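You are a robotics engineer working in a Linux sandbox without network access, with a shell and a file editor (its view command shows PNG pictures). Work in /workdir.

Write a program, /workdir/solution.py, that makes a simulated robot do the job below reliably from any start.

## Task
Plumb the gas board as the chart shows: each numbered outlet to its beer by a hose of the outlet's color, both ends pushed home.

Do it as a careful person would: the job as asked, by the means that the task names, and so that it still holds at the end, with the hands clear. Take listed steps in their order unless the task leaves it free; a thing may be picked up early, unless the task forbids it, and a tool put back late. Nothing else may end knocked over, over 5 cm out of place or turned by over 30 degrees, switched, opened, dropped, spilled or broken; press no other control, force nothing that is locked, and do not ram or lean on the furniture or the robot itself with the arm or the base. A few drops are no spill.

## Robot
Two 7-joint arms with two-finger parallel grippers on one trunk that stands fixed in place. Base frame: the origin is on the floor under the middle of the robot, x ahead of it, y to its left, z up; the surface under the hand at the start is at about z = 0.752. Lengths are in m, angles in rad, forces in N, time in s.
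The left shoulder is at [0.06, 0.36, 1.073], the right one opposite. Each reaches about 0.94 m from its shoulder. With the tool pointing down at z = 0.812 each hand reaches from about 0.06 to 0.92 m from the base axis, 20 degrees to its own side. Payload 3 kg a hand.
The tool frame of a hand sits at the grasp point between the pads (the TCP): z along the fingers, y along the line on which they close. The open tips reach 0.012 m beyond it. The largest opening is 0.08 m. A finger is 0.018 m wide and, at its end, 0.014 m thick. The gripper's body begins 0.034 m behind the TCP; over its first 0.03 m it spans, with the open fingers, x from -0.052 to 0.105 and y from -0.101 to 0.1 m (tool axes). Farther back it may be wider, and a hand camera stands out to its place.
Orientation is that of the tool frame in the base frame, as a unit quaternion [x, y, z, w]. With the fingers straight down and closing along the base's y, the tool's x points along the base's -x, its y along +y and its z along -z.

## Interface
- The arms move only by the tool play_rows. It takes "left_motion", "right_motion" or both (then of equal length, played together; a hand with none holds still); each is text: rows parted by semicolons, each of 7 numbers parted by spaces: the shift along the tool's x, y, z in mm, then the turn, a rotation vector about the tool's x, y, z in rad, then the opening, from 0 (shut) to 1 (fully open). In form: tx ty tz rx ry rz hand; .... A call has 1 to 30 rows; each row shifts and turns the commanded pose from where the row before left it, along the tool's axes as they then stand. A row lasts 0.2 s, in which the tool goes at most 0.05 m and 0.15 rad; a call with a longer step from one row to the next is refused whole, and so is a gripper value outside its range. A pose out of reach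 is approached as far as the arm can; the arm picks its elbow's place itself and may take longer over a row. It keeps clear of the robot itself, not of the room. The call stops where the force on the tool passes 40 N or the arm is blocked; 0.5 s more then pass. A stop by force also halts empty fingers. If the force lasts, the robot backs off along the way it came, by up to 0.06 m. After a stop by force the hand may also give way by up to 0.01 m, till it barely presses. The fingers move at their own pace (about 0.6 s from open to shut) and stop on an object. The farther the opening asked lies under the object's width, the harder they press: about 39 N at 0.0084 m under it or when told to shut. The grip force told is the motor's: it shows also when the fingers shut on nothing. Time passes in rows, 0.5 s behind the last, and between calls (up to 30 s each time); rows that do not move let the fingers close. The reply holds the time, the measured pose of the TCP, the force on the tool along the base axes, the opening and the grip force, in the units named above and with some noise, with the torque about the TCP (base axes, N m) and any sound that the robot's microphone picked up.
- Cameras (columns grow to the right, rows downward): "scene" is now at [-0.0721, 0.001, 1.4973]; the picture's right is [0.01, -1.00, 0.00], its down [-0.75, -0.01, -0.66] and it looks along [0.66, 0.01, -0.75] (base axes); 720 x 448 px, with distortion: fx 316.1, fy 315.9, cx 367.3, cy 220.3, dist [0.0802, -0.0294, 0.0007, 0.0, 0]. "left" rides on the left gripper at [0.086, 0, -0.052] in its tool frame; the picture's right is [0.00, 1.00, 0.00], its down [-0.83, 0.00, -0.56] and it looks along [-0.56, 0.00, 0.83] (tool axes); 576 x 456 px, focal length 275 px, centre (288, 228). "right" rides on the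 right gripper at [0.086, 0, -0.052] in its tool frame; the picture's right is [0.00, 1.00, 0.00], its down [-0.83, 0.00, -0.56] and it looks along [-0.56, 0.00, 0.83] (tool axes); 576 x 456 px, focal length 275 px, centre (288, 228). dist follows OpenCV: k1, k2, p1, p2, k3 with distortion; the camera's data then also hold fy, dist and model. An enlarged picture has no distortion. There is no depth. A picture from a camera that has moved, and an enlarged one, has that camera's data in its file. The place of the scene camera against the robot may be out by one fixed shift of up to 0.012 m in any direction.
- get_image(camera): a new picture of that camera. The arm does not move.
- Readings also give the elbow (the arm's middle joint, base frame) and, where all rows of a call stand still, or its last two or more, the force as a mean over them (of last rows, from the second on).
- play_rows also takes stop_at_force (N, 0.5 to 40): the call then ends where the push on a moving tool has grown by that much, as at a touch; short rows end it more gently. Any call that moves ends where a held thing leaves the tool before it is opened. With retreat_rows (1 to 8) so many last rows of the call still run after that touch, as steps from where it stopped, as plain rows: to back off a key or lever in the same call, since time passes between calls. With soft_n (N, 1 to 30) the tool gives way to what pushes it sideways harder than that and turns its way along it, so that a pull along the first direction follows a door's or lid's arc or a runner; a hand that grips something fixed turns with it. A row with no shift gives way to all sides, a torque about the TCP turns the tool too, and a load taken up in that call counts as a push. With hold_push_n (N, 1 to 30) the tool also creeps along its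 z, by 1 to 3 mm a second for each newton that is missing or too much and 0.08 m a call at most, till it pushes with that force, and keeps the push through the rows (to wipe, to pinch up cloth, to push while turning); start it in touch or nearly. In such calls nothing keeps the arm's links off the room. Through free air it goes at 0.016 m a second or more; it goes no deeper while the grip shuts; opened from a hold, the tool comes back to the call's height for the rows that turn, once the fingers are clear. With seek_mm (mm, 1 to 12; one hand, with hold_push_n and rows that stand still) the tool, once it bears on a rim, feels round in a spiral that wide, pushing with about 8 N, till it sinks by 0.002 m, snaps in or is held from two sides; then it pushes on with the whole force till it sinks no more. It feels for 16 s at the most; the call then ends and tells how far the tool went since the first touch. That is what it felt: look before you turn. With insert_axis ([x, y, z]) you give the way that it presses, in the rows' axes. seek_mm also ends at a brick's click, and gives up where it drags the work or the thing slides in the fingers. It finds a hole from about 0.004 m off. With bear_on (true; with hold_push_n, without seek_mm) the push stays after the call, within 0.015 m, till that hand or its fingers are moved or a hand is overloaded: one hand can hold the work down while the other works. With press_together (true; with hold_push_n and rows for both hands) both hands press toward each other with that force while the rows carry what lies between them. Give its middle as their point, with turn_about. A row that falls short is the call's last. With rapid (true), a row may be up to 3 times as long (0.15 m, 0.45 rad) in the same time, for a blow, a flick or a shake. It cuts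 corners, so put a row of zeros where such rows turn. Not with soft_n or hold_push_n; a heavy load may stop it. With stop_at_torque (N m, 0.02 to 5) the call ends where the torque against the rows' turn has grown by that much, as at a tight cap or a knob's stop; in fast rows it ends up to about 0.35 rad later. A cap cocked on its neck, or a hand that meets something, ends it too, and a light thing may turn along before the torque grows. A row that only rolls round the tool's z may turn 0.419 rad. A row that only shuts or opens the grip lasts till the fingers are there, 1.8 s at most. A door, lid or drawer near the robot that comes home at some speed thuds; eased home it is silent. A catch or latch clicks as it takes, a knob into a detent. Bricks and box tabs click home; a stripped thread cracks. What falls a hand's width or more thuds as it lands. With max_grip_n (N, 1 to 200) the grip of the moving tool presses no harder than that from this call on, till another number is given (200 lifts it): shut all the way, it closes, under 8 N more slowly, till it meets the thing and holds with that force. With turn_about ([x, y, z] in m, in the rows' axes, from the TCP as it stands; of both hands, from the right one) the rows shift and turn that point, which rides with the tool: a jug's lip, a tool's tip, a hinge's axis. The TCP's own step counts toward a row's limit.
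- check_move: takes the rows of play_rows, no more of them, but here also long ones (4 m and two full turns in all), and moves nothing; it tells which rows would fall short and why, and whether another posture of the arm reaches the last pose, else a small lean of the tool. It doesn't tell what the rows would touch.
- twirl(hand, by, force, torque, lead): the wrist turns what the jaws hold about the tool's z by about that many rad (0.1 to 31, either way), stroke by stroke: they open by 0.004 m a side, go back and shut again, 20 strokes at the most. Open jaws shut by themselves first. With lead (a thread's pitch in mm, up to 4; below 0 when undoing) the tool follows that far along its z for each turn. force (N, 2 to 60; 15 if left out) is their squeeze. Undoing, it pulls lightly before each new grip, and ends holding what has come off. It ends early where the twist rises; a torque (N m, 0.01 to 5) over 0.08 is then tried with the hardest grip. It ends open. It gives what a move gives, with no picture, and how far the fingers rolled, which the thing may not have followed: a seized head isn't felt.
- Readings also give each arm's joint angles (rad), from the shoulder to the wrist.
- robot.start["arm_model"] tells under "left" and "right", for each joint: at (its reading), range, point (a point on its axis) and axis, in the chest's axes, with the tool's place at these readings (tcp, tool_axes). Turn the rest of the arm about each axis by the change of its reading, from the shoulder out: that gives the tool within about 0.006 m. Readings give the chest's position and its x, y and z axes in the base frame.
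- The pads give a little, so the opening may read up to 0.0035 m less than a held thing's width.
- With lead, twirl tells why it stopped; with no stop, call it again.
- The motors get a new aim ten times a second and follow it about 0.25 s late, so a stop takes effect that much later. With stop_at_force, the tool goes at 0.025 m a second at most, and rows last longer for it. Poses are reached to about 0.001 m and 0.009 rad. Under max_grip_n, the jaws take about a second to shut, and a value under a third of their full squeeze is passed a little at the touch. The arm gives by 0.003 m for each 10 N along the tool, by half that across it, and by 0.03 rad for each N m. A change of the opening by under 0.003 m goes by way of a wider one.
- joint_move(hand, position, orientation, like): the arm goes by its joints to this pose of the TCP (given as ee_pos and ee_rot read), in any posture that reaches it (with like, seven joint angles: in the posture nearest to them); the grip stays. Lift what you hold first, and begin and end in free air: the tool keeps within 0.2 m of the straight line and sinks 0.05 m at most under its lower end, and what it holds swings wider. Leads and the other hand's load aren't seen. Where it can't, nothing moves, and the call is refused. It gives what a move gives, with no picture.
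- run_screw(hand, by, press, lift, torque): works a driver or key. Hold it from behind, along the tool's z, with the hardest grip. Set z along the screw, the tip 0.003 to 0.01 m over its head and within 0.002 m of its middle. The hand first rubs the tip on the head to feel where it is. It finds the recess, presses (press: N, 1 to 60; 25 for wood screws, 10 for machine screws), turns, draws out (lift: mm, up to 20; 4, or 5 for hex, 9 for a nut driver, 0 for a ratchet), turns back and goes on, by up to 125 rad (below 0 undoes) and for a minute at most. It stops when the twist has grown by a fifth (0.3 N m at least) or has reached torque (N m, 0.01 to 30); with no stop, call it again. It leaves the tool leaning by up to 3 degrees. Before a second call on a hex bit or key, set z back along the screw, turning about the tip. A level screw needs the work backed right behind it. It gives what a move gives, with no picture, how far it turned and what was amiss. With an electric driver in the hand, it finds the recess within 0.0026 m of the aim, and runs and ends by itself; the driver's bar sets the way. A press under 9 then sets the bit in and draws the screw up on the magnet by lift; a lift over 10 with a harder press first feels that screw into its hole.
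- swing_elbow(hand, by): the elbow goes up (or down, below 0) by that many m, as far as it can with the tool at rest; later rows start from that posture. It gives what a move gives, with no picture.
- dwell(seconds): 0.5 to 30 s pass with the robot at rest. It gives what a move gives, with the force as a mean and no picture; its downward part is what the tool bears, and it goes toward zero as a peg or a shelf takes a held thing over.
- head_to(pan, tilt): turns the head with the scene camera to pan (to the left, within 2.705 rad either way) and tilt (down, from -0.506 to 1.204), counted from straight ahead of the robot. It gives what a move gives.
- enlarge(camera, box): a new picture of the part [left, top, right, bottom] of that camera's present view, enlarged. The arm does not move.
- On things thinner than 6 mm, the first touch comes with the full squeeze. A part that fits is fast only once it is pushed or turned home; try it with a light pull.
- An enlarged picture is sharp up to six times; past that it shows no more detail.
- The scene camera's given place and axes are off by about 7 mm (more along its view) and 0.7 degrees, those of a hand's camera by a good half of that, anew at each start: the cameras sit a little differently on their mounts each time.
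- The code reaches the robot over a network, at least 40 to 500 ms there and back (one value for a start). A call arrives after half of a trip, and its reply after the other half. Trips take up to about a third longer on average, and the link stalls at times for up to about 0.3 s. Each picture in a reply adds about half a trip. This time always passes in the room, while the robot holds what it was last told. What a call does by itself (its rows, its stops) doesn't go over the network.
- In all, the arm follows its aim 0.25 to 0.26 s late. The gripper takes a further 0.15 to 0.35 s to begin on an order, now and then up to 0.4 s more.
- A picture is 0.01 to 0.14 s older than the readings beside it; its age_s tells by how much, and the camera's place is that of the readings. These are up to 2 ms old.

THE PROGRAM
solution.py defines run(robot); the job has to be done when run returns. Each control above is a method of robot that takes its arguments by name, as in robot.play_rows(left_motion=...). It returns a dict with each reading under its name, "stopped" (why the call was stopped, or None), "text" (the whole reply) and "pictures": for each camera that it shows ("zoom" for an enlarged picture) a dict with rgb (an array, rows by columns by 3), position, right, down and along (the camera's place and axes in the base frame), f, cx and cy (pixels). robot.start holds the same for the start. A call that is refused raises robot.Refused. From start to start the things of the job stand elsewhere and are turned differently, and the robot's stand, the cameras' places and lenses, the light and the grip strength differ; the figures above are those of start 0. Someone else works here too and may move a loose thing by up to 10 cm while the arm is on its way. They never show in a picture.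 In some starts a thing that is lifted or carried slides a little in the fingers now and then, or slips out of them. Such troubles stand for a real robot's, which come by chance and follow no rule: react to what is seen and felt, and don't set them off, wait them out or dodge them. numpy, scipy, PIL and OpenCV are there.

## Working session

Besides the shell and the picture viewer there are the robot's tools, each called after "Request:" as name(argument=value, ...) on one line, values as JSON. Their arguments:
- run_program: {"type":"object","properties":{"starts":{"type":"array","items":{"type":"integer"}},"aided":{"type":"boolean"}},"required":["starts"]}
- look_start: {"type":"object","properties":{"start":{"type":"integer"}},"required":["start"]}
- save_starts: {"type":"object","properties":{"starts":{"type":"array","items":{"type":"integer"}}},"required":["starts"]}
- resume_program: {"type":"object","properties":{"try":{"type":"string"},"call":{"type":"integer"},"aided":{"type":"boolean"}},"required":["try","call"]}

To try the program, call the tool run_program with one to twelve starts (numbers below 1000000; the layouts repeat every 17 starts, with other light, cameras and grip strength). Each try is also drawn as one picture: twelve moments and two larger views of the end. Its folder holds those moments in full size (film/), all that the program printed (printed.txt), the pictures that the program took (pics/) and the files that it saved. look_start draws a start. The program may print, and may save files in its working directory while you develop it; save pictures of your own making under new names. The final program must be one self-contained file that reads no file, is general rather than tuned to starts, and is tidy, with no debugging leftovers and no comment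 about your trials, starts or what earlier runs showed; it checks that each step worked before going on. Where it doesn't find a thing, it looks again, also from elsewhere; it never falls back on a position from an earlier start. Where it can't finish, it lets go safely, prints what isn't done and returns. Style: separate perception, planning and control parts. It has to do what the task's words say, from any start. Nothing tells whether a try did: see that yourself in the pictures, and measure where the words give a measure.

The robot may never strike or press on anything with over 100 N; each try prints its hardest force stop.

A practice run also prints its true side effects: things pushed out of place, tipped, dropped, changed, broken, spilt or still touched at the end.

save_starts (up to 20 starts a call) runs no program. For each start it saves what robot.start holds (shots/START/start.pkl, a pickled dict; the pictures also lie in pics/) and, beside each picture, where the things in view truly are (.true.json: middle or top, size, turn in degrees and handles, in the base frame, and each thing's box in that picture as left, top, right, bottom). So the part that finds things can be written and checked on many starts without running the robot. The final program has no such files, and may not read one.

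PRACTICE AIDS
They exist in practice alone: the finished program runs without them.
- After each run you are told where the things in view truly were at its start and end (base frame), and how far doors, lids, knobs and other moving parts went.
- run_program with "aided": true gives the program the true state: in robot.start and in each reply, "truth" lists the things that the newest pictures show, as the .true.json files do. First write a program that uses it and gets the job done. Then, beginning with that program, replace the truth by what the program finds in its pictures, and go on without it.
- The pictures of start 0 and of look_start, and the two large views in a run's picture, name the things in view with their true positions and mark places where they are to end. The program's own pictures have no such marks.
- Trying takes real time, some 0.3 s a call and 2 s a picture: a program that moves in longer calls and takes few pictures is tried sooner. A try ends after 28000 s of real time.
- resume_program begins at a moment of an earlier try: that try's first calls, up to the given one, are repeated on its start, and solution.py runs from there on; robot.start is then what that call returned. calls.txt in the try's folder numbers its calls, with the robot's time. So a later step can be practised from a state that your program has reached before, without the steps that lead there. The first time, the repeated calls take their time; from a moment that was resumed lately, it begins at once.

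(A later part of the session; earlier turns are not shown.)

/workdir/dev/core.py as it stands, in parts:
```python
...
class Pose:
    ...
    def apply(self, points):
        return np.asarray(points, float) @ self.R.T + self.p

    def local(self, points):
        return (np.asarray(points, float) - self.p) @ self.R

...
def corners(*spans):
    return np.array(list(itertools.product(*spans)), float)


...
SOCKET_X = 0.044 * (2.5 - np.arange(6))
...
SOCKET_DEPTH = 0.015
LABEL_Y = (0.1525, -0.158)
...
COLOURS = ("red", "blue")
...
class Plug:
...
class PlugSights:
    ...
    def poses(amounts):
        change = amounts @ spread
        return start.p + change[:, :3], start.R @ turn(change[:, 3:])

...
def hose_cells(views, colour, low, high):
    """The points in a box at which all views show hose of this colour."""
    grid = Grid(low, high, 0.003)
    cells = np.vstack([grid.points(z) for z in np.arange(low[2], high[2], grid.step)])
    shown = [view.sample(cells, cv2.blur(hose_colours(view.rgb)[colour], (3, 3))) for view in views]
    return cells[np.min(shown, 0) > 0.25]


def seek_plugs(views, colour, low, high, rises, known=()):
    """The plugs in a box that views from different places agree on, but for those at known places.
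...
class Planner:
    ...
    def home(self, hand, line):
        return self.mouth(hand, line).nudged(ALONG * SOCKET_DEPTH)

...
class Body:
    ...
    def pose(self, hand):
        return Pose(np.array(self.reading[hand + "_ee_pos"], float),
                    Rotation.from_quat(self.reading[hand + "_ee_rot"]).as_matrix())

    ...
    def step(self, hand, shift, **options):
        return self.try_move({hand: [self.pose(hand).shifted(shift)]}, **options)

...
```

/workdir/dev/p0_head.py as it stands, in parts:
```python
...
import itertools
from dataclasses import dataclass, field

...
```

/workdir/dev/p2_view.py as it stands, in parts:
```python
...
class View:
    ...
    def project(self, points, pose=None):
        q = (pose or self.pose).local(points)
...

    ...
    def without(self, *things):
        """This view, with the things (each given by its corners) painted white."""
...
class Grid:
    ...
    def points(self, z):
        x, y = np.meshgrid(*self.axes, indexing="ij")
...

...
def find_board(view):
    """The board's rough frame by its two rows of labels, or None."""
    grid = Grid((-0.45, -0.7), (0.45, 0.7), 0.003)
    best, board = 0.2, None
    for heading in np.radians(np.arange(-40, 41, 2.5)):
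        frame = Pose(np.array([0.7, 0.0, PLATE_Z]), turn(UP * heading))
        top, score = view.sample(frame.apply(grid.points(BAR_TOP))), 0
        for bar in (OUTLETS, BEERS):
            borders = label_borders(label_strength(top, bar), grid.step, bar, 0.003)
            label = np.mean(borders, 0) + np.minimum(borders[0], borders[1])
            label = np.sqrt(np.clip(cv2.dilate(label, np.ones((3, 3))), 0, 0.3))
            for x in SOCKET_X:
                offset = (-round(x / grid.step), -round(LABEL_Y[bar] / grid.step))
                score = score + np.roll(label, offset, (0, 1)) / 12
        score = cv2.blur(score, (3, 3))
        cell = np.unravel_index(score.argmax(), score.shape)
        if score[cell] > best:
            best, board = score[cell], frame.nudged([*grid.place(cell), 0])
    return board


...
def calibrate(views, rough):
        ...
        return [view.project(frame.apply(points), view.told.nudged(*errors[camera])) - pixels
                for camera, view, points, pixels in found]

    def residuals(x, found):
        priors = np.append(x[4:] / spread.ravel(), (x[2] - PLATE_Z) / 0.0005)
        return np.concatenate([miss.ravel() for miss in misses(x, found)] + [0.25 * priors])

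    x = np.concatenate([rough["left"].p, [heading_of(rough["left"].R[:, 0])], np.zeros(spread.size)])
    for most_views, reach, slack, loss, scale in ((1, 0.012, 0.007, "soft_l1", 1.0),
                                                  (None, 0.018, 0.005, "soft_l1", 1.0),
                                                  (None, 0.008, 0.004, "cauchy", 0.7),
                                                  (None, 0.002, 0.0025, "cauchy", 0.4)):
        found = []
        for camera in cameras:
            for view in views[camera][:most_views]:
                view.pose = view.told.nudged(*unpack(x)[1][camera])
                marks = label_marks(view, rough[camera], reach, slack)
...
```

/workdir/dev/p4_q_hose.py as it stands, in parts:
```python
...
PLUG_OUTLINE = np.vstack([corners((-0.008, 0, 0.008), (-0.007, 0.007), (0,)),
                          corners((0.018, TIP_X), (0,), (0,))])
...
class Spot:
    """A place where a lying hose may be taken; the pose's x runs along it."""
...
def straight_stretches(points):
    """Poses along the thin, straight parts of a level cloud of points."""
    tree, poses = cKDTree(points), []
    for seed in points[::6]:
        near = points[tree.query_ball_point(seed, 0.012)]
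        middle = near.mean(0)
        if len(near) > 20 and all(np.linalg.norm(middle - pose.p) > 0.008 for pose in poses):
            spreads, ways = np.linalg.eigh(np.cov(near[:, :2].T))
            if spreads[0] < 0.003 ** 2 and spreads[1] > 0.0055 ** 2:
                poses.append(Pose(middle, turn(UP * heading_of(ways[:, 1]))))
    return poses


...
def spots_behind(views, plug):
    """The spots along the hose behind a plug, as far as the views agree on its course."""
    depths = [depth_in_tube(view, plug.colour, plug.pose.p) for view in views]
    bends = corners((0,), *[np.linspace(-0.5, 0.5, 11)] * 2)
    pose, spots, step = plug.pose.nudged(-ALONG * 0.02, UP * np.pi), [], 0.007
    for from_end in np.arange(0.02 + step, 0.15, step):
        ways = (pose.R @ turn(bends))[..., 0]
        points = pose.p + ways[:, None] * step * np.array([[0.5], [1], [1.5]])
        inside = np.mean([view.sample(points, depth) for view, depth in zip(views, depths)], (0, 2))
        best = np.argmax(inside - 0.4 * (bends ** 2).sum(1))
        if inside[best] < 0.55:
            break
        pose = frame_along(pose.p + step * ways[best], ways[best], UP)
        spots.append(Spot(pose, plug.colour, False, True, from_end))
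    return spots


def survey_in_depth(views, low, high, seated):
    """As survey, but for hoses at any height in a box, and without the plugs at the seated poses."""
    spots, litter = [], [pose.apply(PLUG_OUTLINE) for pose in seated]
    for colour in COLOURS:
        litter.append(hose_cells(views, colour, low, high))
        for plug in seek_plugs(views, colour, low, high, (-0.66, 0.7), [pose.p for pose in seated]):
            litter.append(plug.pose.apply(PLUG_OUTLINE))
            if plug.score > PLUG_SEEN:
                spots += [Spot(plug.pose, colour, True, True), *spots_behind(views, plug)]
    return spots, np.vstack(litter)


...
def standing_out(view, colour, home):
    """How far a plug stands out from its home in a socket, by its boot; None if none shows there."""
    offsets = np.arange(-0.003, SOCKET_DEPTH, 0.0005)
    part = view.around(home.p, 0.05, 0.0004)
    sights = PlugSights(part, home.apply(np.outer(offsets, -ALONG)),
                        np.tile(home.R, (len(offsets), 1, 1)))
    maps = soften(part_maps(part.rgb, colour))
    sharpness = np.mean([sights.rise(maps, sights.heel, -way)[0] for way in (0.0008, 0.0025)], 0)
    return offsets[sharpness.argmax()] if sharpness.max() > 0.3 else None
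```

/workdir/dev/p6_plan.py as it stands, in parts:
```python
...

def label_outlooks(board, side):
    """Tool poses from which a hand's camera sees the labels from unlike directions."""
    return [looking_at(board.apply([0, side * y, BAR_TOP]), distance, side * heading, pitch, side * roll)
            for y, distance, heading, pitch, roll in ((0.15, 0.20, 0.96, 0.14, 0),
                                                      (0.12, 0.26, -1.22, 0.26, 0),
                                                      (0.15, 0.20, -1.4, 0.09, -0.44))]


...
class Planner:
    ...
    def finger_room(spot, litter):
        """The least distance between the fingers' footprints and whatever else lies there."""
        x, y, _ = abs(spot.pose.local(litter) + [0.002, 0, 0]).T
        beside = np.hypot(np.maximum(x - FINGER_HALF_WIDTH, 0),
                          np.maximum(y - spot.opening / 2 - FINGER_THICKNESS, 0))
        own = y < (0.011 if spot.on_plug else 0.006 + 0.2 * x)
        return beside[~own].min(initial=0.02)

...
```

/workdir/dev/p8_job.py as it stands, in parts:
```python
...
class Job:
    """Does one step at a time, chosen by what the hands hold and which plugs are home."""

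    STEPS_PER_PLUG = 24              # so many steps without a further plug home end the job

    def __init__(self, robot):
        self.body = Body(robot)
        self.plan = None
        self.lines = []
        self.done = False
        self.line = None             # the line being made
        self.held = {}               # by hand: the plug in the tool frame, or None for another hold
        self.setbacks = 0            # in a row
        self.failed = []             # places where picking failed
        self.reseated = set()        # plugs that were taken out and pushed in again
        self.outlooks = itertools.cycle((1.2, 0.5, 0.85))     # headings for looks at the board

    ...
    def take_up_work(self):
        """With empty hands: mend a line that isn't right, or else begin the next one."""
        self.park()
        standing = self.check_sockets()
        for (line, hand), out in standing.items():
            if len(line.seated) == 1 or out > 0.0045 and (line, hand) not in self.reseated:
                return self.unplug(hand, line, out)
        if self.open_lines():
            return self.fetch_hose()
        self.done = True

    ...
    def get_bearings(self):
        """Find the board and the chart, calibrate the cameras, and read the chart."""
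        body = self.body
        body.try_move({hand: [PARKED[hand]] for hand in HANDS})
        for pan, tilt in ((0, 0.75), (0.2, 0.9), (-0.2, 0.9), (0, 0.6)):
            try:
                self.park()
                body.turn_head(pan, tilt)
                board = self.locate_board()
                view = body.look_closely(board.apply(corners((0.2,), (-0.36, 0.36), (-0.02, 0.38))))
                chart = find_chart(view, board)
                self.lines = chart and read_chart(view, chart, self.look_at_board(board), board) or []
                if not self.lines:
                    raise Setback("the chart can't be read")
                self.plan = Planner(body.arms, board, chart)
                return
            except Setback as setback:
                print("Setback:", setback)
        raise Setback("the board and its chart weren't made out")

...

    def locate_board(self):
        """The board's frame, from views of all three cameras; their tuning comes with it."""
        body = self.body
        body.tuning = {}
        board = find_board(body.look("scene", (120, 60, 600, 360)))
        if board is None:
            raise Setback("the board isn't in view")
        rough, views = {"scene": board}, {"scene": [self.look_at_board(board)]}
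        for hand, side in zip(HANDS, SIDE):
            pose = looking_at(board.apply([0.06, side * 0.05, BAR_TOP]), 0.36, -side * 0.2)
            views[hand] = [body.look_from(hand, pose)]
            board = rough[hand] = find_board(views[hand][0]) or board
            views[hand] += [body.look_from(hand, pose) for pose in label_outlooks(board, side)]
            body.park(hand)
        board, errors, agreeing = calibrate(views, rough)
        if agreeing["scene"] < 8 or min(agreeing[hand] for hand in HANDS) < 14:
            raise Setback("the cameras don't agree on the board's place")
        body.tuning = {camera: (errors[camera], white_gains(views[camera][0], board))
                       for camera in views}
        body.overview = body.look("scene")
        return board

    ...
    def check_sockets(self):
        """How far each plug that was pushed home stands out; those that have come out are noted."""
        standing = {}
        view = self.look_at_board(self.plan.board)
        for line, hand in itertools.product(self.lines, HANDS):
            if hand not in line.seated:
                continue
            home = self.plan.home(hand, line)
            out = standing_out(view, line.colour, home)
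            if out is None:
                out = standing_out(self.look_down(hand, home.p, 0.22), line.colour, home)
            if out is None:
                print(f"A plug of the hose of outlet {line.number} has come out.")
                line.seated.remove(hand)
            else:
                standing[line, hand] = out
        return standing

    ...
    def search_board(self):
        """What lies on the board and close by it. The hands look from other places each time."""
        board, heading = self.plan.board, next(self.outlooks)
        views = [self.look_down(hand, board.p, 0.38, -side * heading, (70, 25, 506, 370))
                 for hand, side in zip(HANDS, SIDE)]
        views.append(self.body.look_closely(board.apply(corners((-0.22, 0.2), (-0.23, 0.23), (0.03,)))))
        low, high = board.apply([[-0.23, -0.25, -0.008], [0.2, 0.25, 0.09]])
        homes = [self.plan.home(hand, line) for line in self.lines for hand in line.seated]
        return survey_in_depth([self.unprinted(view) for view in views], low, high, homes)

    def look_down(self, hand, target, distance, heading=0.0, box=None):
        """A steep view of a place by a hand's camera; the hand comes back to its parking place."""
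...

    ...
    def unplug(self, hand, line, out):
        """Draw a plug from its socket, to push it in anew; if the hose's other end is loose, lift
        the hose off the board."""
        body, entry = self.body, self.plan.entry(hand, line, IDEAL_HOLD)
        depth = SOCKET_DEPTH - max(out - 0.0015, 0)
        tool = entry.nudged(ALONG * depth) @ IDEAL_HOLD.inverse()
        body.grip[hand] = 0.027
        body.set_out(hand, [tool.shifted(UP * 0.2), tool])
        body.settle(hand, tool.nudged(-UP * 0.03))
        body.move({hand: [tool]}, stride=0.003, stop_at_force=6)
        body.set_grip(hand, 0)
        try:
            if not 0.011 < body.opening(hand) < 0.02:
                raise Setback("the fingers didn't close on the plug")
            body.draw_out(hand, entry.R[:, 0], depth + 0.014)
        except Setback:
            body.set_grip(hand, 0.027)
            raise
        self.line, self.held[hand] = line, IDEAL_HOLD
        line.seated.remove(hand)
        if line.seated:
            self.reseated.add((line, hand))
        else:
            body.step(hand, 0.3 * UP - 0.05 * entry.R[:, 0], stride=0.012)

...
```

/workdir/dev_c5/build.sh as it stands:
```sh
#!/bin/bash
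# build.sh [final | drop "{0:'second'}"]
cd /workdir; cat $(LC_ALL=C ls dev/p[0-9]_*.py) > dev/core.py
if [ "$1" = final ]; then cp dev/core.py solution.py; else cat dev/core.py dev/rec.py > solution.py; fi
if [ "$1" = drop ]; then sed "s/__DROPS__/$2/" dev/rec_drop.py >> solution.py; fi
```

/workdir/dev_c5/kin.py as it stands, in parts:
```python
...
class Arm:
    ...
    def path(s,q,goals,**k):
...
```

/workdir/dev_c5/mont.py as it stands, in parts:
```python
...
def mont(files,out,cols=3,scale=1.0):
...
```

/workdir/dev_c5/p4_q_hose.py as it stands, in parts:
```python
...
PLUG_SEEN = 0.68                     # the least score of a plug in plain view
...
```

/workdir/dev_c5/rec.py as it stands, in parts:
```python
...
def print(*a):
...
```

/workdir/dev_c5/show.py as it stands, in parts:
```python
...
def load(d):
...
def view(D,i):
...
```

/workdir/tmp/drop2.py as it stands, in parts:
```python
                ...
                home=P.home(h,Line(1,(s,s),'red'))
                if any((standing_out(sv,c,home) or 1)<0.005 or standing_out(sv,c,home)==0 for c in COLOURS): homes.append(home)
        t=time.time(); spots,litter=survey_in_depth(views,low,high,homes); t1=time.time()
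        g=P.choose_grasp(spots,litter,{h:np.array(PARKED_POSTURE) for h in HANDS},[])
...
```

```bash
cd /workdir; python3 - <<'E'
def sub(path, old, new):
    s=open(path).read(); assert s.count(old)==1,(path,old,s.count(old)); open(path,'w').write(s.replace(old,new))
P='dev/p2_view.py'
sub(P,'''            for x in SOCKET_X:
                offset = (-round(x / grid.step), -round(LABEL_Y[bar] / grid.step))
                score = score + np.roll(label, offset, (0, 1)) / 12
        score = cv2.blur(score, (3, 3))
''','''            row = sum(np.roll(label, (-round(x / grid.step), -round(LABEL_Y[bar] / grid.step)), (0, 1))
                      for x in SOCKET_X)
            score = score + cv2.dilate(row, np.ones((1, 5))) / 12     # the rows may seem nearer or farther
        score = cv2.blur(score, (5, 3))
''')
sub(P,'(1, 0.012, 0.007, "soft_l1", 1.0)','(1, 0.016, 0.007, "soft_l1", 1.0)')
P='dev/p8_job.py'
sub(P,'''        for pan, tilt in ((0, 0.75), (0.2, 0.9), (-0.2, 0.9), (0, 0.6)):
''','''        for pan, tilt, farther in ((0, 0.75, 0), (0.2, 0.9, 0.05), (-0.2, 0.9, 0.025), (0, 0.6, 0.075)):
''')
sub(P,'board = self.locate_board()','board = self.locate_board(farther)')
sub(P,'def locate_board(self):','def locate_board(self, farther):')
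sub(P,'BAR_TOP]), 0.36, -side * 0.2)','BAR_TOP]), 0.36 + farther, -side * 0.2)')
sub(P,'label_outlooks(board, side)]','label_outlooks(board, side, farther)]')
P='dev/p6_plan.py'
sub(P,'def label_outlooks(board, side):','def label_outlooks(board, side, farther):')
sub(P,'BAR_TOP]), distance, side * heading','BAR_TOP]), distance + farther, side * heading')
E
bash dev/build.sh; (OMP_NUM_THREADS=1 python3 tmp/c2.py 14 > tmp/c2.out 2>&1 &) ; grep -n -E "cut short" -B3 runs/014_start54/log.txt runs/014_start55/log.txt | cut -c1-400
```

```text
runs/014_start54/log.txt-188-       held_plug 0.3s (array([ 2.4, -0. ,  0.6]), -0.9, 'was', array([2., 0., 0.]), 'err [-0.1  0.3 -0.3] tilt 29/30')
runs/014_start54/log.txt-189- 160 [249.6] make_lines/feel_holds/wait op 16.7 15.8 
runs/014_start54/log.txt-190- 161 [253.4] make_lines/plug_in_first/move | l [0.769 0.003 0.965] F[-0.3  0.8 -0.7] q[ 0.5  1.   0.3  0.8 -0.7  1.4 -0.8] | r [ 0.771 -0.18   0.939] F[-0.2 -0.5 -0.7] q[ 0.2  0.7 -0.1  1.4  0.6  1.  -1.7] op 16.7 15.8  REACH left hand out of reach, approached as far as the arm can: row 14 (row 14: the arm would meet the other arm; short by 0.041 m and 0.0 rad)
runs/014_start54/log.txt:191:## Setback: a move of the left and right hand was cut short
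--
runs/014_start55/log.txt-615- 480 [826.7] make_lines/take_up_work/unplug/settle/step | l [0.587 0.07  0.811] F[ 0.1 -0.3  0. ] q[ 0.4  0.6  0.1  2.  -0.1  0.6 -1. ] op 27.3 59.8 
runs/014_start55/log.txt-616- 481 [827.6] make_lines/take_up_work/unplug/settle/step | l [0.588 0.07  0.813] F[ 0.1 -1.1  0.3] q[ 0.4  0.6  0.1  2.  -0.1  0.6 -1. ] op 27.3 59.8 
runs/014_start55/log.txt-617- 482 [829.6] make_lines/take_up_work/unplug/move | l [0.589 0.069 0.806] F[-1.  -0.2  3.7] q[ 0.4  0.6  0.1  2.  -0.1  0.6 -1. ] op 27.6 59.8  STOP stopped in row 6 (left hand): the force on the tool changed by as much as was asked; the commanded p
runs/014_start55/log.txt:618:## Setback: a move of the left hand was cut short
--
runs/014_start55/log.txt-635- 489 [842.2] make_lines/take_up_work/unplug/settle/step | l [0.588 0.071 0.811] F[-0.6  0.6 -0.2] q[ 0.5  0.6  0.   2.  -0.   0.6 -1. ] op 27.6 59.8 
runs/014_start55/log.txt-636- 490 [843.1] make_lines/take_up_work/unplug/settle/step | l [0.588 0.071 0.813] F[0.4 0.3 0.6] q[ 0.5  0.6  0.   2.  -0.   0.6 -1. ] op 27.6 59.8 
runs/014_start55/log.txt-637- 491 [845.2] make_lines/take_up_work/unplug/move | l [0.588 0.07  0.804] F[-1.3 -1.4  2.3] q[ 0.5  0.6  0.   2.  -0.   0.6 -1. ] op 27.3 59.8  STOP stopped in row 7 (left hand): the force on the tool changed by as much as was asked; the commanded p
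runs/014_start55/log.txt:638:## Setback: a move of the left hand was cut short
--
runs/014_start55/log.txt-655- 498 [859.6] make_lines/take_up_work/unplug/settle/step | l [0.589 0.07  0.812] F[ 0.3 -0.1 -0.5] q[ 0.4  0.6  0.1  2.  -0.   0.6 -1. ] op 27.4 59.8 
runs/014_start55/log.txt-656- 499 [860.5] make_lines/take_up_work/unplug/settle/step | l [0.588 0.071 0.812] F[0.1 0.1 0.1] q[ 0.4  0.6  0.1  2.  -0.   0.6 -1. ] op 27.4 59.8 
runs/014_start55/log.txt-657- 500 [862.6] make_lines/take_up_work/unplug/move | l [0.587 0.07  0.803] F[-0.5 -2.2  2. ] q[ 0.4  0.6  0.1  2.  -0.1  0.5 -1. ] op 27.5 59.8  STOP stopped in row 7 (left hand): the force on the tool changed by as much as was asked; the commanded p
runs/014_start55/log.txt:658:## Setback: a move of the left hand was cut short
```

```bash
cd /workdir; sed -n 585,720p runs/014_start55/log.txt | grep -E "standing_out|look_at_board|##|set_grip|draw_out|push_home" | cut -c1-200 | awk '/standing_out/{printf "%s ", $3; next}{print "\n"$0}' | grep -v '^$' | head -50; echo; sed -n 160,260p runs/014_start54/log.txt | grep -E "plug_in_first|##|let_end|set_out|held_plug" | cut -c1-330
```

```text
## FORCED DROP left
## Setback: no plug is seen to hang still from the hose
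## The hose slipped out of the left hand.
 473         make_lines/take_up_work/check_sockets/look_at_board/look_closely/look picture 116 scene
None -0.5 2.5 0.0 2.5 0.5 2.5 12.5 3.0 0.0 2.0 
## Setback: a move of the left hand was cut short
 486         make_lines/take_up_work/check_sockets/look_at_board/look_closely/look picture 118 scene
0.0 2.5 0.5 2.5 0.5 2.5 11.0 2.5 1.0 2.0 
## Setback: a move of the left hand was cut short
 495         make_lines/take_up_work/check_sockets/look_at_board/look_closely/look picture 119 scene
0.5 2.5 0.5 2.5 0.5 2.5 12.0 2.5 0.5 2.0 
## Setback: a move of the left hand was cut short
 504         make_lines/take_up_work/check_sockets/look_at_board/look_closely/look picture 120 scene
0.0 2.5 0.0 2.5 0.5 3.0 1.0 2.5 0.5 2.0 
 520 [908.8] make_lines/take_up_work/fetch_hose/set_grip/hold_still | l [0.576 0.028 0.792] F[ 0.2 -0.3  1. ] q[ 0.3  0.7  0.2  1.8 -0.1  0.8  0.6] op 14.7 80.0 
 534 [933.9] make_lines/take_free_plug/set_grip/hold_still | r [0.626 0.134 1.01 ] F[ 0.2 -0.1 -0. ] q[ 0.1  0.7  0.5  1.8  2.1  1.2 -2.2] op 14.7 16.1 
 542 [948.1] make_lines/plug_in_first/plug_in/push_home/step | l [0.5   0.081 0.791] F[  1.6 -15.6  -0.7] q[ 0.2  0.5  0.3  2.2 -0.6  0.6 -0.6] op 14.7 16.0 snap
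 543 [949.2] make_lines/plug_in_first/plug_in/push_home/relax/hold_still | l [0.5   0.081 0.791] F[  1.2 -15.3  -1.4] q[ 0.2  0.5  0.3  2.2 -0.6  0.6 -0.6] op 14.7 16.0 

       held_plug 0.3s (array([-0.4,  0. ,  8.1]), 23.0, 'was', array([-0.2, -0. ,  8.2]), 'err [ 0.5  0.5 -0.9] tilt 89/91')
 147 [231.7] make_lines/take_free_plug/set_out/move | l [0.552 0.059 1.189] F[-0.2  0.3 -1. ] q[0.2 0.3 0.3 1.3 0.1 1.9 0.6] op 16.7 26.7 
 148 [235.8] make_lines/take_free_plug/set_out/swing | r [ 0.602 -0.2    1.056] F[-0.4  0.6  0.1] q[ 0.   0.1  0.1  2.1  0.9  1.1 -2. ] op 16.7 26.7 
       held_plug 0.3s (array([ 2.4, -0. ,  0.6]), -0.9, 'was', array([2., 0., 0.]), 'err [-0.1  0.3 -0.3] tilt 29/30')
 161 [253.4] make_lines/plug_in_first/move | l [0.769 0.003 0.965] F[-0.3  0.8 -0.7] q[ 0.5  1.   0.3  0.8 -0.7  1.4 -0.8] | r [ 0.771 -0.18   0.939] F[-0.2 -0.5 -0.7] q[ 0.2  0.7 -0.1  1.4  0.6  1.  -1.7] op 16.7 15.8  REACH left hand out of reach, approached as far as the arm can: row 14 (row 14: the arm would meet the other a
## Setback: a move of the left and right hand was cut short
 163 [256.2] make_lines/let_end_hang | l [0.769 0.004 0.997] F[-0.3  0.  -0.2] q[ 0.5  1.   0.3  0.7 -0.7  1.5 -0.8] | r [ 0.768 -0.179  0.971] F[0.1 0.3 0. ] q[ 0.2  0.6 -0.1  1.4  0.6  1.1 -1.7] op 16.7 15.8 
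 164 [257.8] make_lines/let_end_hang/set_grip/hold_still | l [0.769 0.004 0.997] F[ 0.1  0.1 -0.1] q[ 0.5  1.   0.3  0.7 -0.7  1.5 -0.8] op 60.0 15.8 
 165 [259.4] make_lines/let_end_hang/step | l [0.769 0.085 1.056] F[-0.1  1.1 -0.4] q[ 0.3  0.7  0.3  1.1 -0.7  1.4 -0.8] op 60.0 15.8 
 166 [262.7] make_lines/let_end_hang/park/swing | l [0.359 0.55  1.049] F[ 0.1 -0.6 -0.3] q[-0.2 -0.6 -0.3  2.7 -0.2  1.1 -0.4] op 60.0 15.8 
       held_plug 0.3s (array([ 1.4, -0. ,  1.5]), -0.1, 'was', array([ 2.4, -0. ,  0.6]), 'err [ 0.3  1.2 -0.7] tilt 64/64')
 170 [269.6] make_lines/take_free_plug/set_out/move | r [ 0.552 -0.061  1.186] F[-0.4 -0.1  0.2] q[0.5 0.  0.  1.7 0.  1.4 0.5] op 60.0 15.8 
 171 [272.8] make_lines/take_free_plug/set_out/swing | l [0.599 0.2   1.056] F[-0.6 -0.9  0. ] q[-0.1  0.1  0.1  2.1  0.9  1.1 -2. ] op 60.0 15.8 
       held_plug 0.2s (array([ 2.3, -0. ,  0.2]), 1.0, 'was', array([2., 0., 0.]), 'err [-0.3  0.3 -0.5] tilt 20/21')
 184 [290.0] make_lines/plug_in_first/move | l [0.681 0.019 0.888] F[-0.5  0.   0. ] q[ 0.4  0.6  0.1  1.7  0.6  0.7 -1.5] | r [ 0.681 -0.167  0.809] F[ 0.3  0.2 -1.6] q[ 0.3  0.7  0.   1.8 -0.   0.7 -1.3] op 16.2 15.8 
 185         make_lines/plug_in_first/measure_hold/look picture 51 left
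       held_plug 0.3s (array([2.7, 0. , 0.7]), 0.1, 'was', array([ 2.3, -0. ,  0.2]), 'err [-0.8  0.7 -0.3] tilt 66/65')
 186         make_lines/plug_in_first/plug_in/measure_hold/look picture 52 right
       held_plug 0.3s (array([1.3, 0. , 1.1]), 0.1, 'was', array([ 1.4, -0. ,  1.5]), 'err [ 0.9  0.6 -0.5] tilt 90/90')
 187 [292.3] make_lines/plug_in_first/plug_in/move | r [ 0.683 -0.166  0.78 ] F[-0.6 -0.4 -0.1] q[ 0.3  0.7  0.   1.8 -0.   0.6 -1.3] op 16.2 15.8 
 188 [293.1] make_lines/plug_in_first/plug_in/settle/move | r [ 0.681 -0.171  0.783] F[ 0.  -0.4 -0.1] q[ 0.3  0.7  0.   1.8 -0.   0.6 -1.3] op 16.2 15.8 
 189 [293.8] make_lines/plug_in_first/plug_in/settle/step | r [ 0.683 -0.171  0.784] F[-0.3  0.1  0.6] q[ 0.3  0.7  0.   1.8 -0.   0.6 -1.3] op 16.2 15.8 
 190 [294.6] make_lines/plug_in_first/plug_in/settle/step | r [ 0.682 -0.171  0.783] F[-0.1 -0.4  0.5] q[ 0.3  0.7  0.   1.8 -0.   0.6 -1.3] op 16.2 15.8 
 191 [298.4] make_lines/plug_in_first/plug_in/push_home/step | r [ 0.682 -0.191  0.783] F[-2.6 13.3 -2.9] q[ 0.3  0.7 -0.   1.8  0.   0.6 -1.3] op 16.2 15.3 snap
 192 [299.3] make_lines/plug_in_first/plug_in/push_home/relax/hold_still | r [ 0.682 -0.191  0.783] F[-1.6 13.2 -2.3] q[ 0.3  0.7 -0.   1.8  0.   0.6 -1.3] op 16.2 15.3 
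 193 [300.1] make_lines/plug_in_first/plug_in/push_home/relax/step | r [ 0.682 -0.191  0.783] F[-0.5  8.4 -2. ] q[ 0.3  0.7 -0.   1.8  0.   0.6 -1.3] op 16.2 15.3 
 194 [301.0] make_lines/plug_in_first/plug_in/push_home/relax/hold_still | r [ 0.682 -0.191  0.783] F[-0.3  8.1 -2.6] q[ 0.3  0.7 -0.   1.8  0.   0.6 -1.3] op 16.2 15.3 
 195 [301.8] make_lines/plug_in_first/plug_in/push_home/relax/step | r [ 0.682 -0.191  0.783] F[-2.2  3.8  0.8] q[ 0.3  0.7 -0.   1.8  0.   0.6 -1.3] op 16.2 15.3 
 196 [302.7] make_lines/plug_in_first/plug_in/push_home/relax/hold_still | r [ 0.682 -0.191  0.783] F[-1.8  4.2 -0.3] q[ 0.3  0.7 -0.   1.8  0.   0.6 -1.3] op 16.2 15.3 
 197 [303.5] make_lines/plug_in_first/plug_in/push_home/relax/step | r [ 0.682 -0.191  0.783] F[ 1.2  1.6 -0.5] q[ 0.3  0.7 -0.   1.8  0.   0.6 -1.3] op 16.2 15.3 
 198 [304.9] make_lines/plug_in_first/plug_in/push_home/stands_a_pull/step | r [ 0.682 -0.191  0.783] F[-0.3 -3.1  0.4] q[ 0.3  0.7 -0.   1.8  0.   0.6 -1.3] op 16.2 15.3 
 199 [305.6] make_lines/plug_in_first/plug_in/push_home/stands_a_pull/step | r [ 0.682 -0.191  0.783] F[-0.1 -0.3 -0.7] q[ 0.3  0.7 -0.   1.8  0.   0.6 -1.3] op 16.2 15.3 
 200 [307.1] make_lines/plug_in_first/plug_in/let_go/set_grip/hold_still | r [ 0.682 -0.191  0.782] F[ 0.3 -0.3  0.2] q[ 0.3  0.7 -0.   1.8  0.   0.6 -1.3] op 16.2 27.6 
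 201 [309.6] make_lines/plug_in_first/plug_in/let_go | r [ 0.632 -0.274  1.036] F[0.8 0.6 0.4] q[ 0.2  0.1 -0.   2.   0.   1.  -1.4] op 16.2 27.6 
 202 [311.7] make_lines/plug_in_first/plug_in/let_go/park/swing | r [ 0.36 -0.55  1.05] F[0.5 0.  0.9] q[-0.2 -0.6 -0.3  2.7 -0.2  1.1 -0.4] op 16.2 27.6 
       held_plug 0.3s (array([ 2.1, -0. , -0. ]), 0.7, 'was', array([2.7, 0. , 0.7]), 'err [-0.6  0.7 -0.1] tilt 89/89')
```

```bash
cd /workdir; python3 - <<'E'
def sub(path, old, new):
    s=open(path).read(); assert s.count(old)==1,(path,old,s.count(old)); open(path,'w').write(s.replace(old,new))
P='dev/p8_job.py'
sub(P,'''            out = standing_out(view, line.colour, home)
            if out is None:
                out = standing_out(self.look_down(hand, home.p, 0.22), line.colour, home)
            if out is None:
                print(f"A plug of the hose of outlet {line.number} has come out.")
                line.seated.remove(hand)
            else:
                standing[line, hand] = out
''','''            out = standing_out(view, line.colour, home)
            if out > self.SEATED:
                out = min(out, standing_out(self.look_down(hand, home.p, 0.22), line.colour, home))
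            if out > SOCKET_DEPTH:
                print(f"A plug of the hose of outlet {line.number} has come out.")
                line.seated.remove(hand)
            else:
                standing[line, hand] = out
''')
sub(P,'''end the job

''','''end the job
    SEATED = 0.0045                  # a plug that is home seems to stand out by less than this

''')
sub(P,'''            if len(line.seated) == 1 or out > 0.0045 and (line, hand) not in self.reseated:
                return self.unplug(hand, line, out)
''','''            if len(line.seated) == 1 or out > self.SEATED and self.mended[line, hand] < 2:
                self.mended[line, hand] += 1
                return self.unplug(hand, line, out)
''')
sub(P,'''        self.reseated = set()        # plugs that were taken out and pushed in again
''','''        self.mended = Counter()      # by line and hand: tries to take a plug out again
''')
sub(P,'''        if line.seated:
            self.reseated.add((line, hand))
        else:
            body.step(''','''        if not line.seated:
            body.step(''')
sub('dev/p0_head.py','from dataclasses import','from collections import Counter\nfrom dataclasses import')
P='dev/p4_q_hose.py'
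sub(P,'by its boot; None if none shows there.','by its boot; infinite if none shows.')
sub(P,'if sharpness.max() > 0.3 else None','if sharpness.max() > 0.3 else np.inf')
E
grep -E "seek_plugs" runs/014_start49/log.txt | tail -12 | cut -c1-250; python3 - <<'E'
import sys; sys.path.insert(0,'/workdir/dev')
from show import *
D=load('014_start49'); idx=[i for i,e in enumerate(D['log']) if 'search_board' in e['tag']][-9:]
mont([view(D,i).rgb for i in idx[:6]],'/workdir/tmp/m.png',3,0.9); print(idx)
E
```

```text
       seek_plugs 3.9s ('red', [])
       seek_plugs 2.4s ('blue', [])
       seek_plugs 3.5s ('red', [])
       seek_plugs 2.5s ('blue', [])
       seek_plugs 3.2s ('red', [])
       seek_plugs 2.4s ('blue', [])
       seek_plugs 4.0s ('red', [])
       seek_plugs 2.6s ('blue', [])
       seek_plugs 3.3s ('red', [])
       seek_plugs 2.4s ('blue', [])
       seek_plugs 2.9s ('red', [])
       seek_plugs 2.4s ('blue', [])
[410, 411, 412, 413, 414, 415, 418, 419, 420]
```

View /workdir/tmp/m.png

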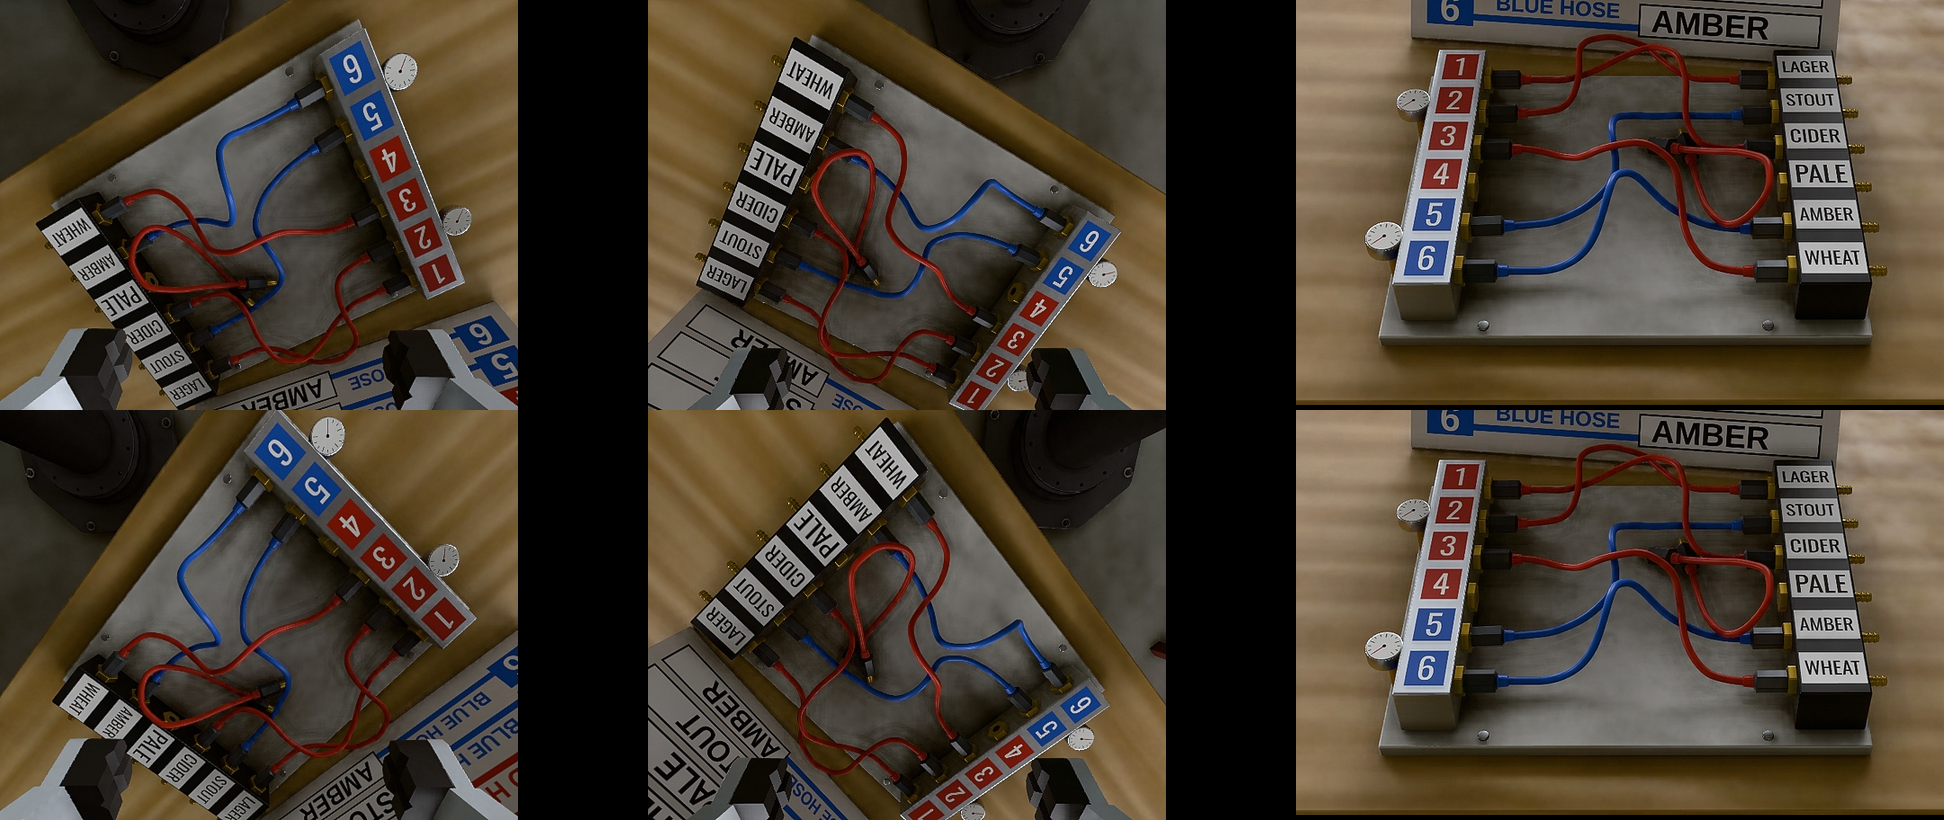

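```bash
cd /workdir; python3 - <<'E'
def sub(path, old, new):
    s=open(path).read(); assert s.count(old)==1,(path,old,s.count(old)); open(path,'w').write(s.replace(old,new))
P='dev/p4_q_hose.py'
sub(P,'''    """As survey, but for hoses at any height in a box, and without the plugs at the seated poses."""
    spots, litter = [], [pose.apply(PLUG_OUTLINE) for pose in seated]
    for colour in COLOURS:
        litter.append(hose_cells(views, colour, low, high))
        for plug in seek_plugs(views, colour, low, high, (-0.66, 0.7), [pose.p for pose in seated]):
            litter.append(plug.pose.apply(PLUG_OUTLINE))
            if plug.score > PLUG_SEEN:
                spots += [Spot(plug.pose, colour, True, True), *spots_behind(views, plug)]
    return spots, np.vstack(litter)
''','''    """As survey, but for hoses at any height in a box, among those of the seated plugs."""
    spots, litter = [], [plug.pose.apply(PLUG_OUTLINE) for plug in seated]
    homes = [plug.pose.p for plug in seated]
    in_use = np.reshape(homes + [spot.pose.p for plug in seated for spot in spots_behind(views, plug)], (-1, 3))
    for colour in COLOURS:
        litter.append(hose_cells(views, colour, low, high))
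        stray = litter[-1][cKDTree(in_use).query(litter[-1])[0] > 0.015]
        spots += [Spot(pose, colour, False, False, 0.15) for pose in straight_stretches(stray)]
        for plug in seek_plugs(views, colour, low, high, (-0.66, 0.7), homes):
            litter.append(plug.pose.apply(PLUG_OUTLINE))
            if plug.score > PLUG_SEEN:
                spots += [Spot(plug.pose, colour, True, True), *spots_behind(views, plug)]
    return spots, np.vstack(litter)
''')
sub(P,'"""Poses along the thin, straight parts of a level cloud of points."""','"""Level poses along the parts of a cloud of points that are thin and straight from above."""')
sub(P,'0.02 + step, 0.15, step','0.02 + step, 0.17, step')
P='dev/p8_job.py'
sub(P,'''        homes = [self.plan.home(hand, line) for line in self.lines for hand in line.seated]
''','''        seated = [Plug(self.plan.home(hand, line), line.colour, 1.0)
                  for line in self.lines for hand in line.seated]
''')
sub(P,'low, high, homes)','low, high, seated)')
P='tmp/drop2.py'
sub(P,'''                if any((standing_out(sv,c,home) or 1)<0.005 or standing_out(sv,c,home)==0 for c in COLOURS): homes.append(home)
''','''                homes+=[Plug(home,c,1) for c in COLOURS if standing_out(sv,c,home)<0.005]
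''')
sub(P,'''        if g:
''','''        for p in homes:
            for s in spots_behind(views,p): cv2.circle(im,tuple(map(int,sv.project(s.pose.p))),1,(255,255,255),-1)
        if g:
''')
E
bash dev/build.sh; python3 tmp/drop2.py 013_start37:1,-1 013_start35:1,-1 013_start45:1 014_start49:-1,-2,-3 014_start55:-1 | cut -c1-300; cat tmp/c2.out
```

```text
013_start37 1 8 12.9 0.2 [('red', array([-0.087, -0.004,  0.009])), ('red', array([-0.09 ,  0.045,  0.029]))] 107 ('left', True, 0.0, 3.1, 0.2, 0.0, array([-0.087, -0.004,  0.009]))
013_start37 -1 10 8.8 0.5 [] 34 ('right', False, 0.15, 0, 0.38, 0.0, array([0.159, 0.045, 0.027]))
013_start35 1 7 8.7 0.2 [('red', array([-0.034,  0.039,  0.011]))] 35 ('left', True, 0.0, 3.1, 0.2, 0.0, array([-0.034,  0.039,  0.011]))
013_start35 -1 10 12.8 0.0 [] 19 None
013_start45 1 6 12.3 0.4 [('red', array([-0.042, -0.019,  0.011]))] 93 ('left', True, 0.0, 3.1, 0.2, 0.0, array([-0.042, -0.019,  0.011]))
014_start49 -1 10 11.7 0.2 [] 33 ('left', False, 0.15, 0, 0.2, 0.0, array([-0.042, -0.113,  0.063]))
014_start49 -2 10 14.1 0.2 [] 44 ('left', False, 0.15, 0, 0.2, 0.0, array([0.018, 0.013, 0.065]))
014_start49 -3 10 13.7 0.5 [] 68 ('left', False, 0.15, 3.1, 0.2, 0.0, array([-0.109,  0.057,  0.085]))
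014_start55 -1 10 14.2 0.2 [('blue', array([-0.035,  0.06 ,  0.032]))] 80 ('left', True, 0.0, 3.1, 0.2, 0.0, array([-0.035,  0.06 ,  0.032]))
011_start34 [-0.1 -0.5 -0.5] [12, 25, 35] mount [[-1.5, -0.8, 2.2], [1.2, -3.7, -10.0]] vs old [0.3, 1.8, 0.1]
011_start35 [-0.3 -0.4 -0.3] [12, 35, 33] mount [[2.1, -0.6, -9.8], [0.9, -2.8, 1.0]] vs old [0.0, 0.1, 0.0]
     blur 0.0 dev 0.0 [2, 35, 33]
```

View /workdir/tmp/m.png

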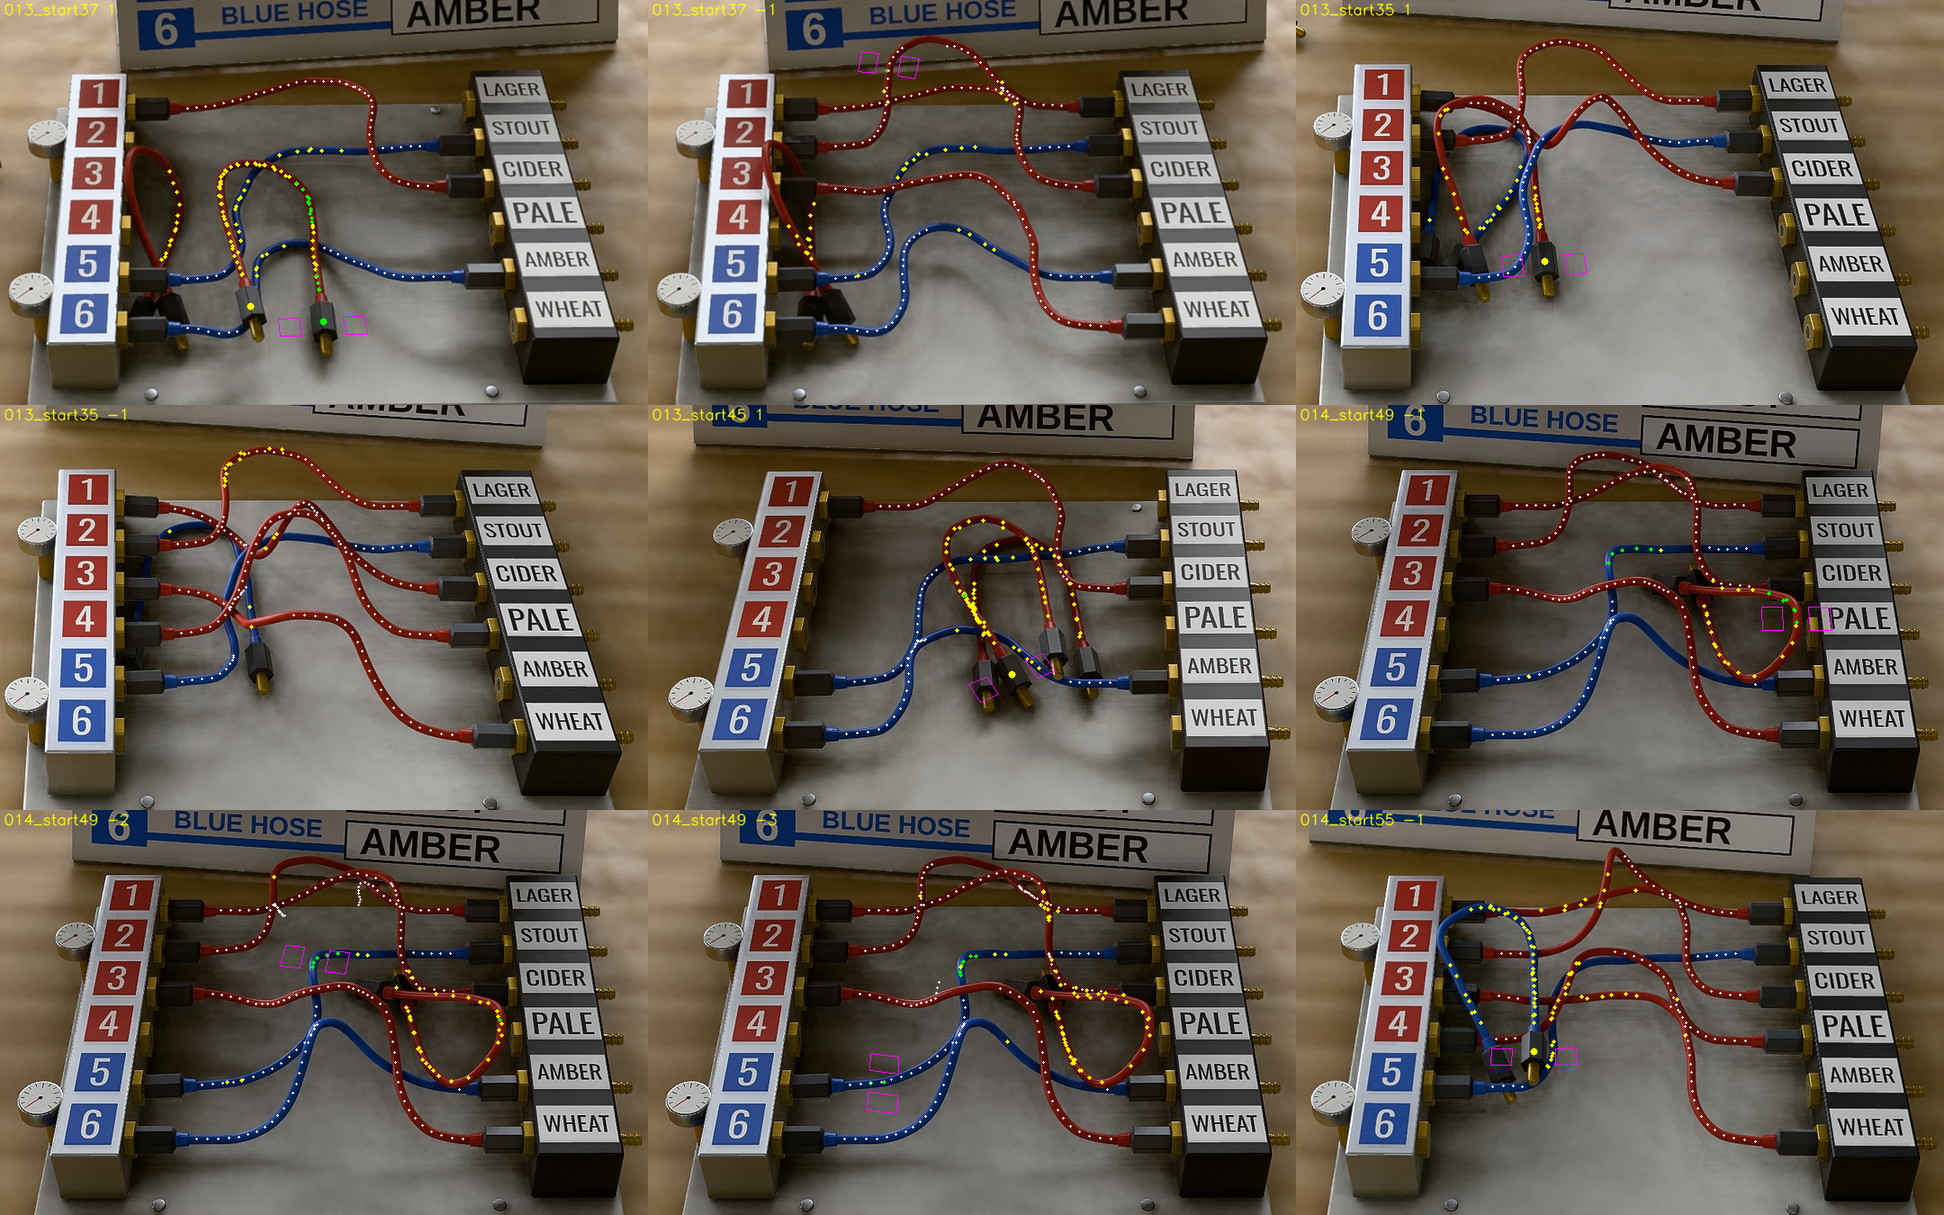

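```bash
cd /workdir; python3 - <<'E'
def sub(path, old, new):
    s=open(path).read(); assert s.count(old)==1,(path,old,s.count(old)); open(path,'w').write(s.replace(old,new))
P='dev/p4_q_hose.py'
sub(P,'''    in_use = np.reshape(homes + [spot.pose.p for plug in seated for spot in spots_behind(views, plug)], (-1, 3))
''','''    in_use = [spot.pose.apply(corners((-0.009, 0.009), *[(-0.004, 0.004)] * 2))
              for plug in seated for spot in spots_behind(views, plug)]
    rest = [view.without(*in_use) for view in views]
''')
sub(P,'''        stray = litter[-1][cKDTree(in_use).query(litter[-1])[0] > 0.015]
        spots += [Spot(pose, colour, False, False, 0.15) for pose in straight_stretches(stray)]
''','''        spots += [Spot(pose, colour, False, False, 0.15)
                  for pose in straight_stretches(hose_cells(rest, colour, low, high))]
''')
P='dev/p6_plan.py'
sub(P,'''        x, y, _ = abs(spot.pose.local(litter) + [0.002, 0, 0]).T
''','''        x, y, _ = abs(spot.pose.local(litter[litter[:, 2] > spot.pose.p[2] - 0.018]) + [0.002, 0, 0]).T
''')
E
bash dev/build.sh; python3 tmp/drop2.py 013_start37:0,-1 013_start35:1,-1 013_start45:1 014_start49:-1,-2,-3 014_start55:-1 | cut -c1-300; cat tmp/c2.out
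```

```text
013_start37 0 0 5.5 0.1 [('red', array([-0.077,  0.067,  0.014])), ('red', array([-0.082,  0.084,  0.008]))] 56 ('left', False, np.float64(0.062), 0, 0.2, 0.0, array([-0.032,  0.102,  0.038]))
013_start37 -1 10 10.9 0.3 [] 27 ('left', False, 0.15, 0, 0.2, 0.0, array([-0.011, -0.007,  0.016]))
013_start35 1 7 9.9 0.2 [('red', array([-0.034,  0.039,  0.011]))] 30 ('left', True, 0.0, 3.1, 0.2, 0.0, array([-0.034,  0.039,  0.011]))
013_start35 -1 10 11.9 0.0 [] 8 None
013_start45 1 6 13.0 0.3 [('red', array([-0.042, -0.019,  0.011]))] 91 ('left', True, 0.0, 3.1, 0.2, 0.0, array([-0.042, -0.019,  0.011]))
014_start49 -1 10 13.1 0.2 [] 26 ('left', False, 0.15, 0, 0.2, 0.0, array([-0.059, -0.109,  0.062]))
014_start49 -2 10 8.8 0.1 [] 32 ('left', False, 0.15, 0, 0.2, 0.0, array([-0.058, -0.11 ,  0.066]))
014_start49 -3 10 11.3 0.2 [] 49 ('left', False, 0.15, 0, 0.2, 0.0, array([0.013, 0.013, 0.065]))
014_start55 -1 10 9.9 0.2 [('blue', array([-0.035,  0.06 ,  0.032]))] 83 ('left', False, 0.15, 0, 0.2, 0.0, array([0.075, 0.012, 0.078]))
011_start34 [-0.1 -0.5 -0.5] [12, 25, 35] mount [[-1.5, -0.8, 2.2], [1.2, -3.7, -10.0]] vs old [0.3, 1.8, 0.1]
011_start35 [-0.3 -0.4 -0.3] [12, 35, 33] mount [[2.1, -0.6, -9.8], [0.9, -2.8, 1.0]] vs old [0.0, 0.1, 0.0]
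     blur 0.0 dev 0.0 [2, 35, 33]
011_start37 [-0.1 -0.4 -0.6] [12, 36, 35] mount [[5.3, -3.0, -1.0], [-3.4, -0.8, 3.9]] vs old [0.0, 0.1, 0.0]
     blur 0.0 dev 30.7 [12, 3, 36]
011_start38 [-0.   0.  -0.2] [12, 29, 29] mount [[-3.0, -7.5, 1.7], [1.5, -0.8, 3.5]] vs old [0.0, 0.0, 0.0]
     blur 0.0 dev 20.7 [12, 4, 29]
     blur 0.0 dev 9.5 [12, 4, 29]
```

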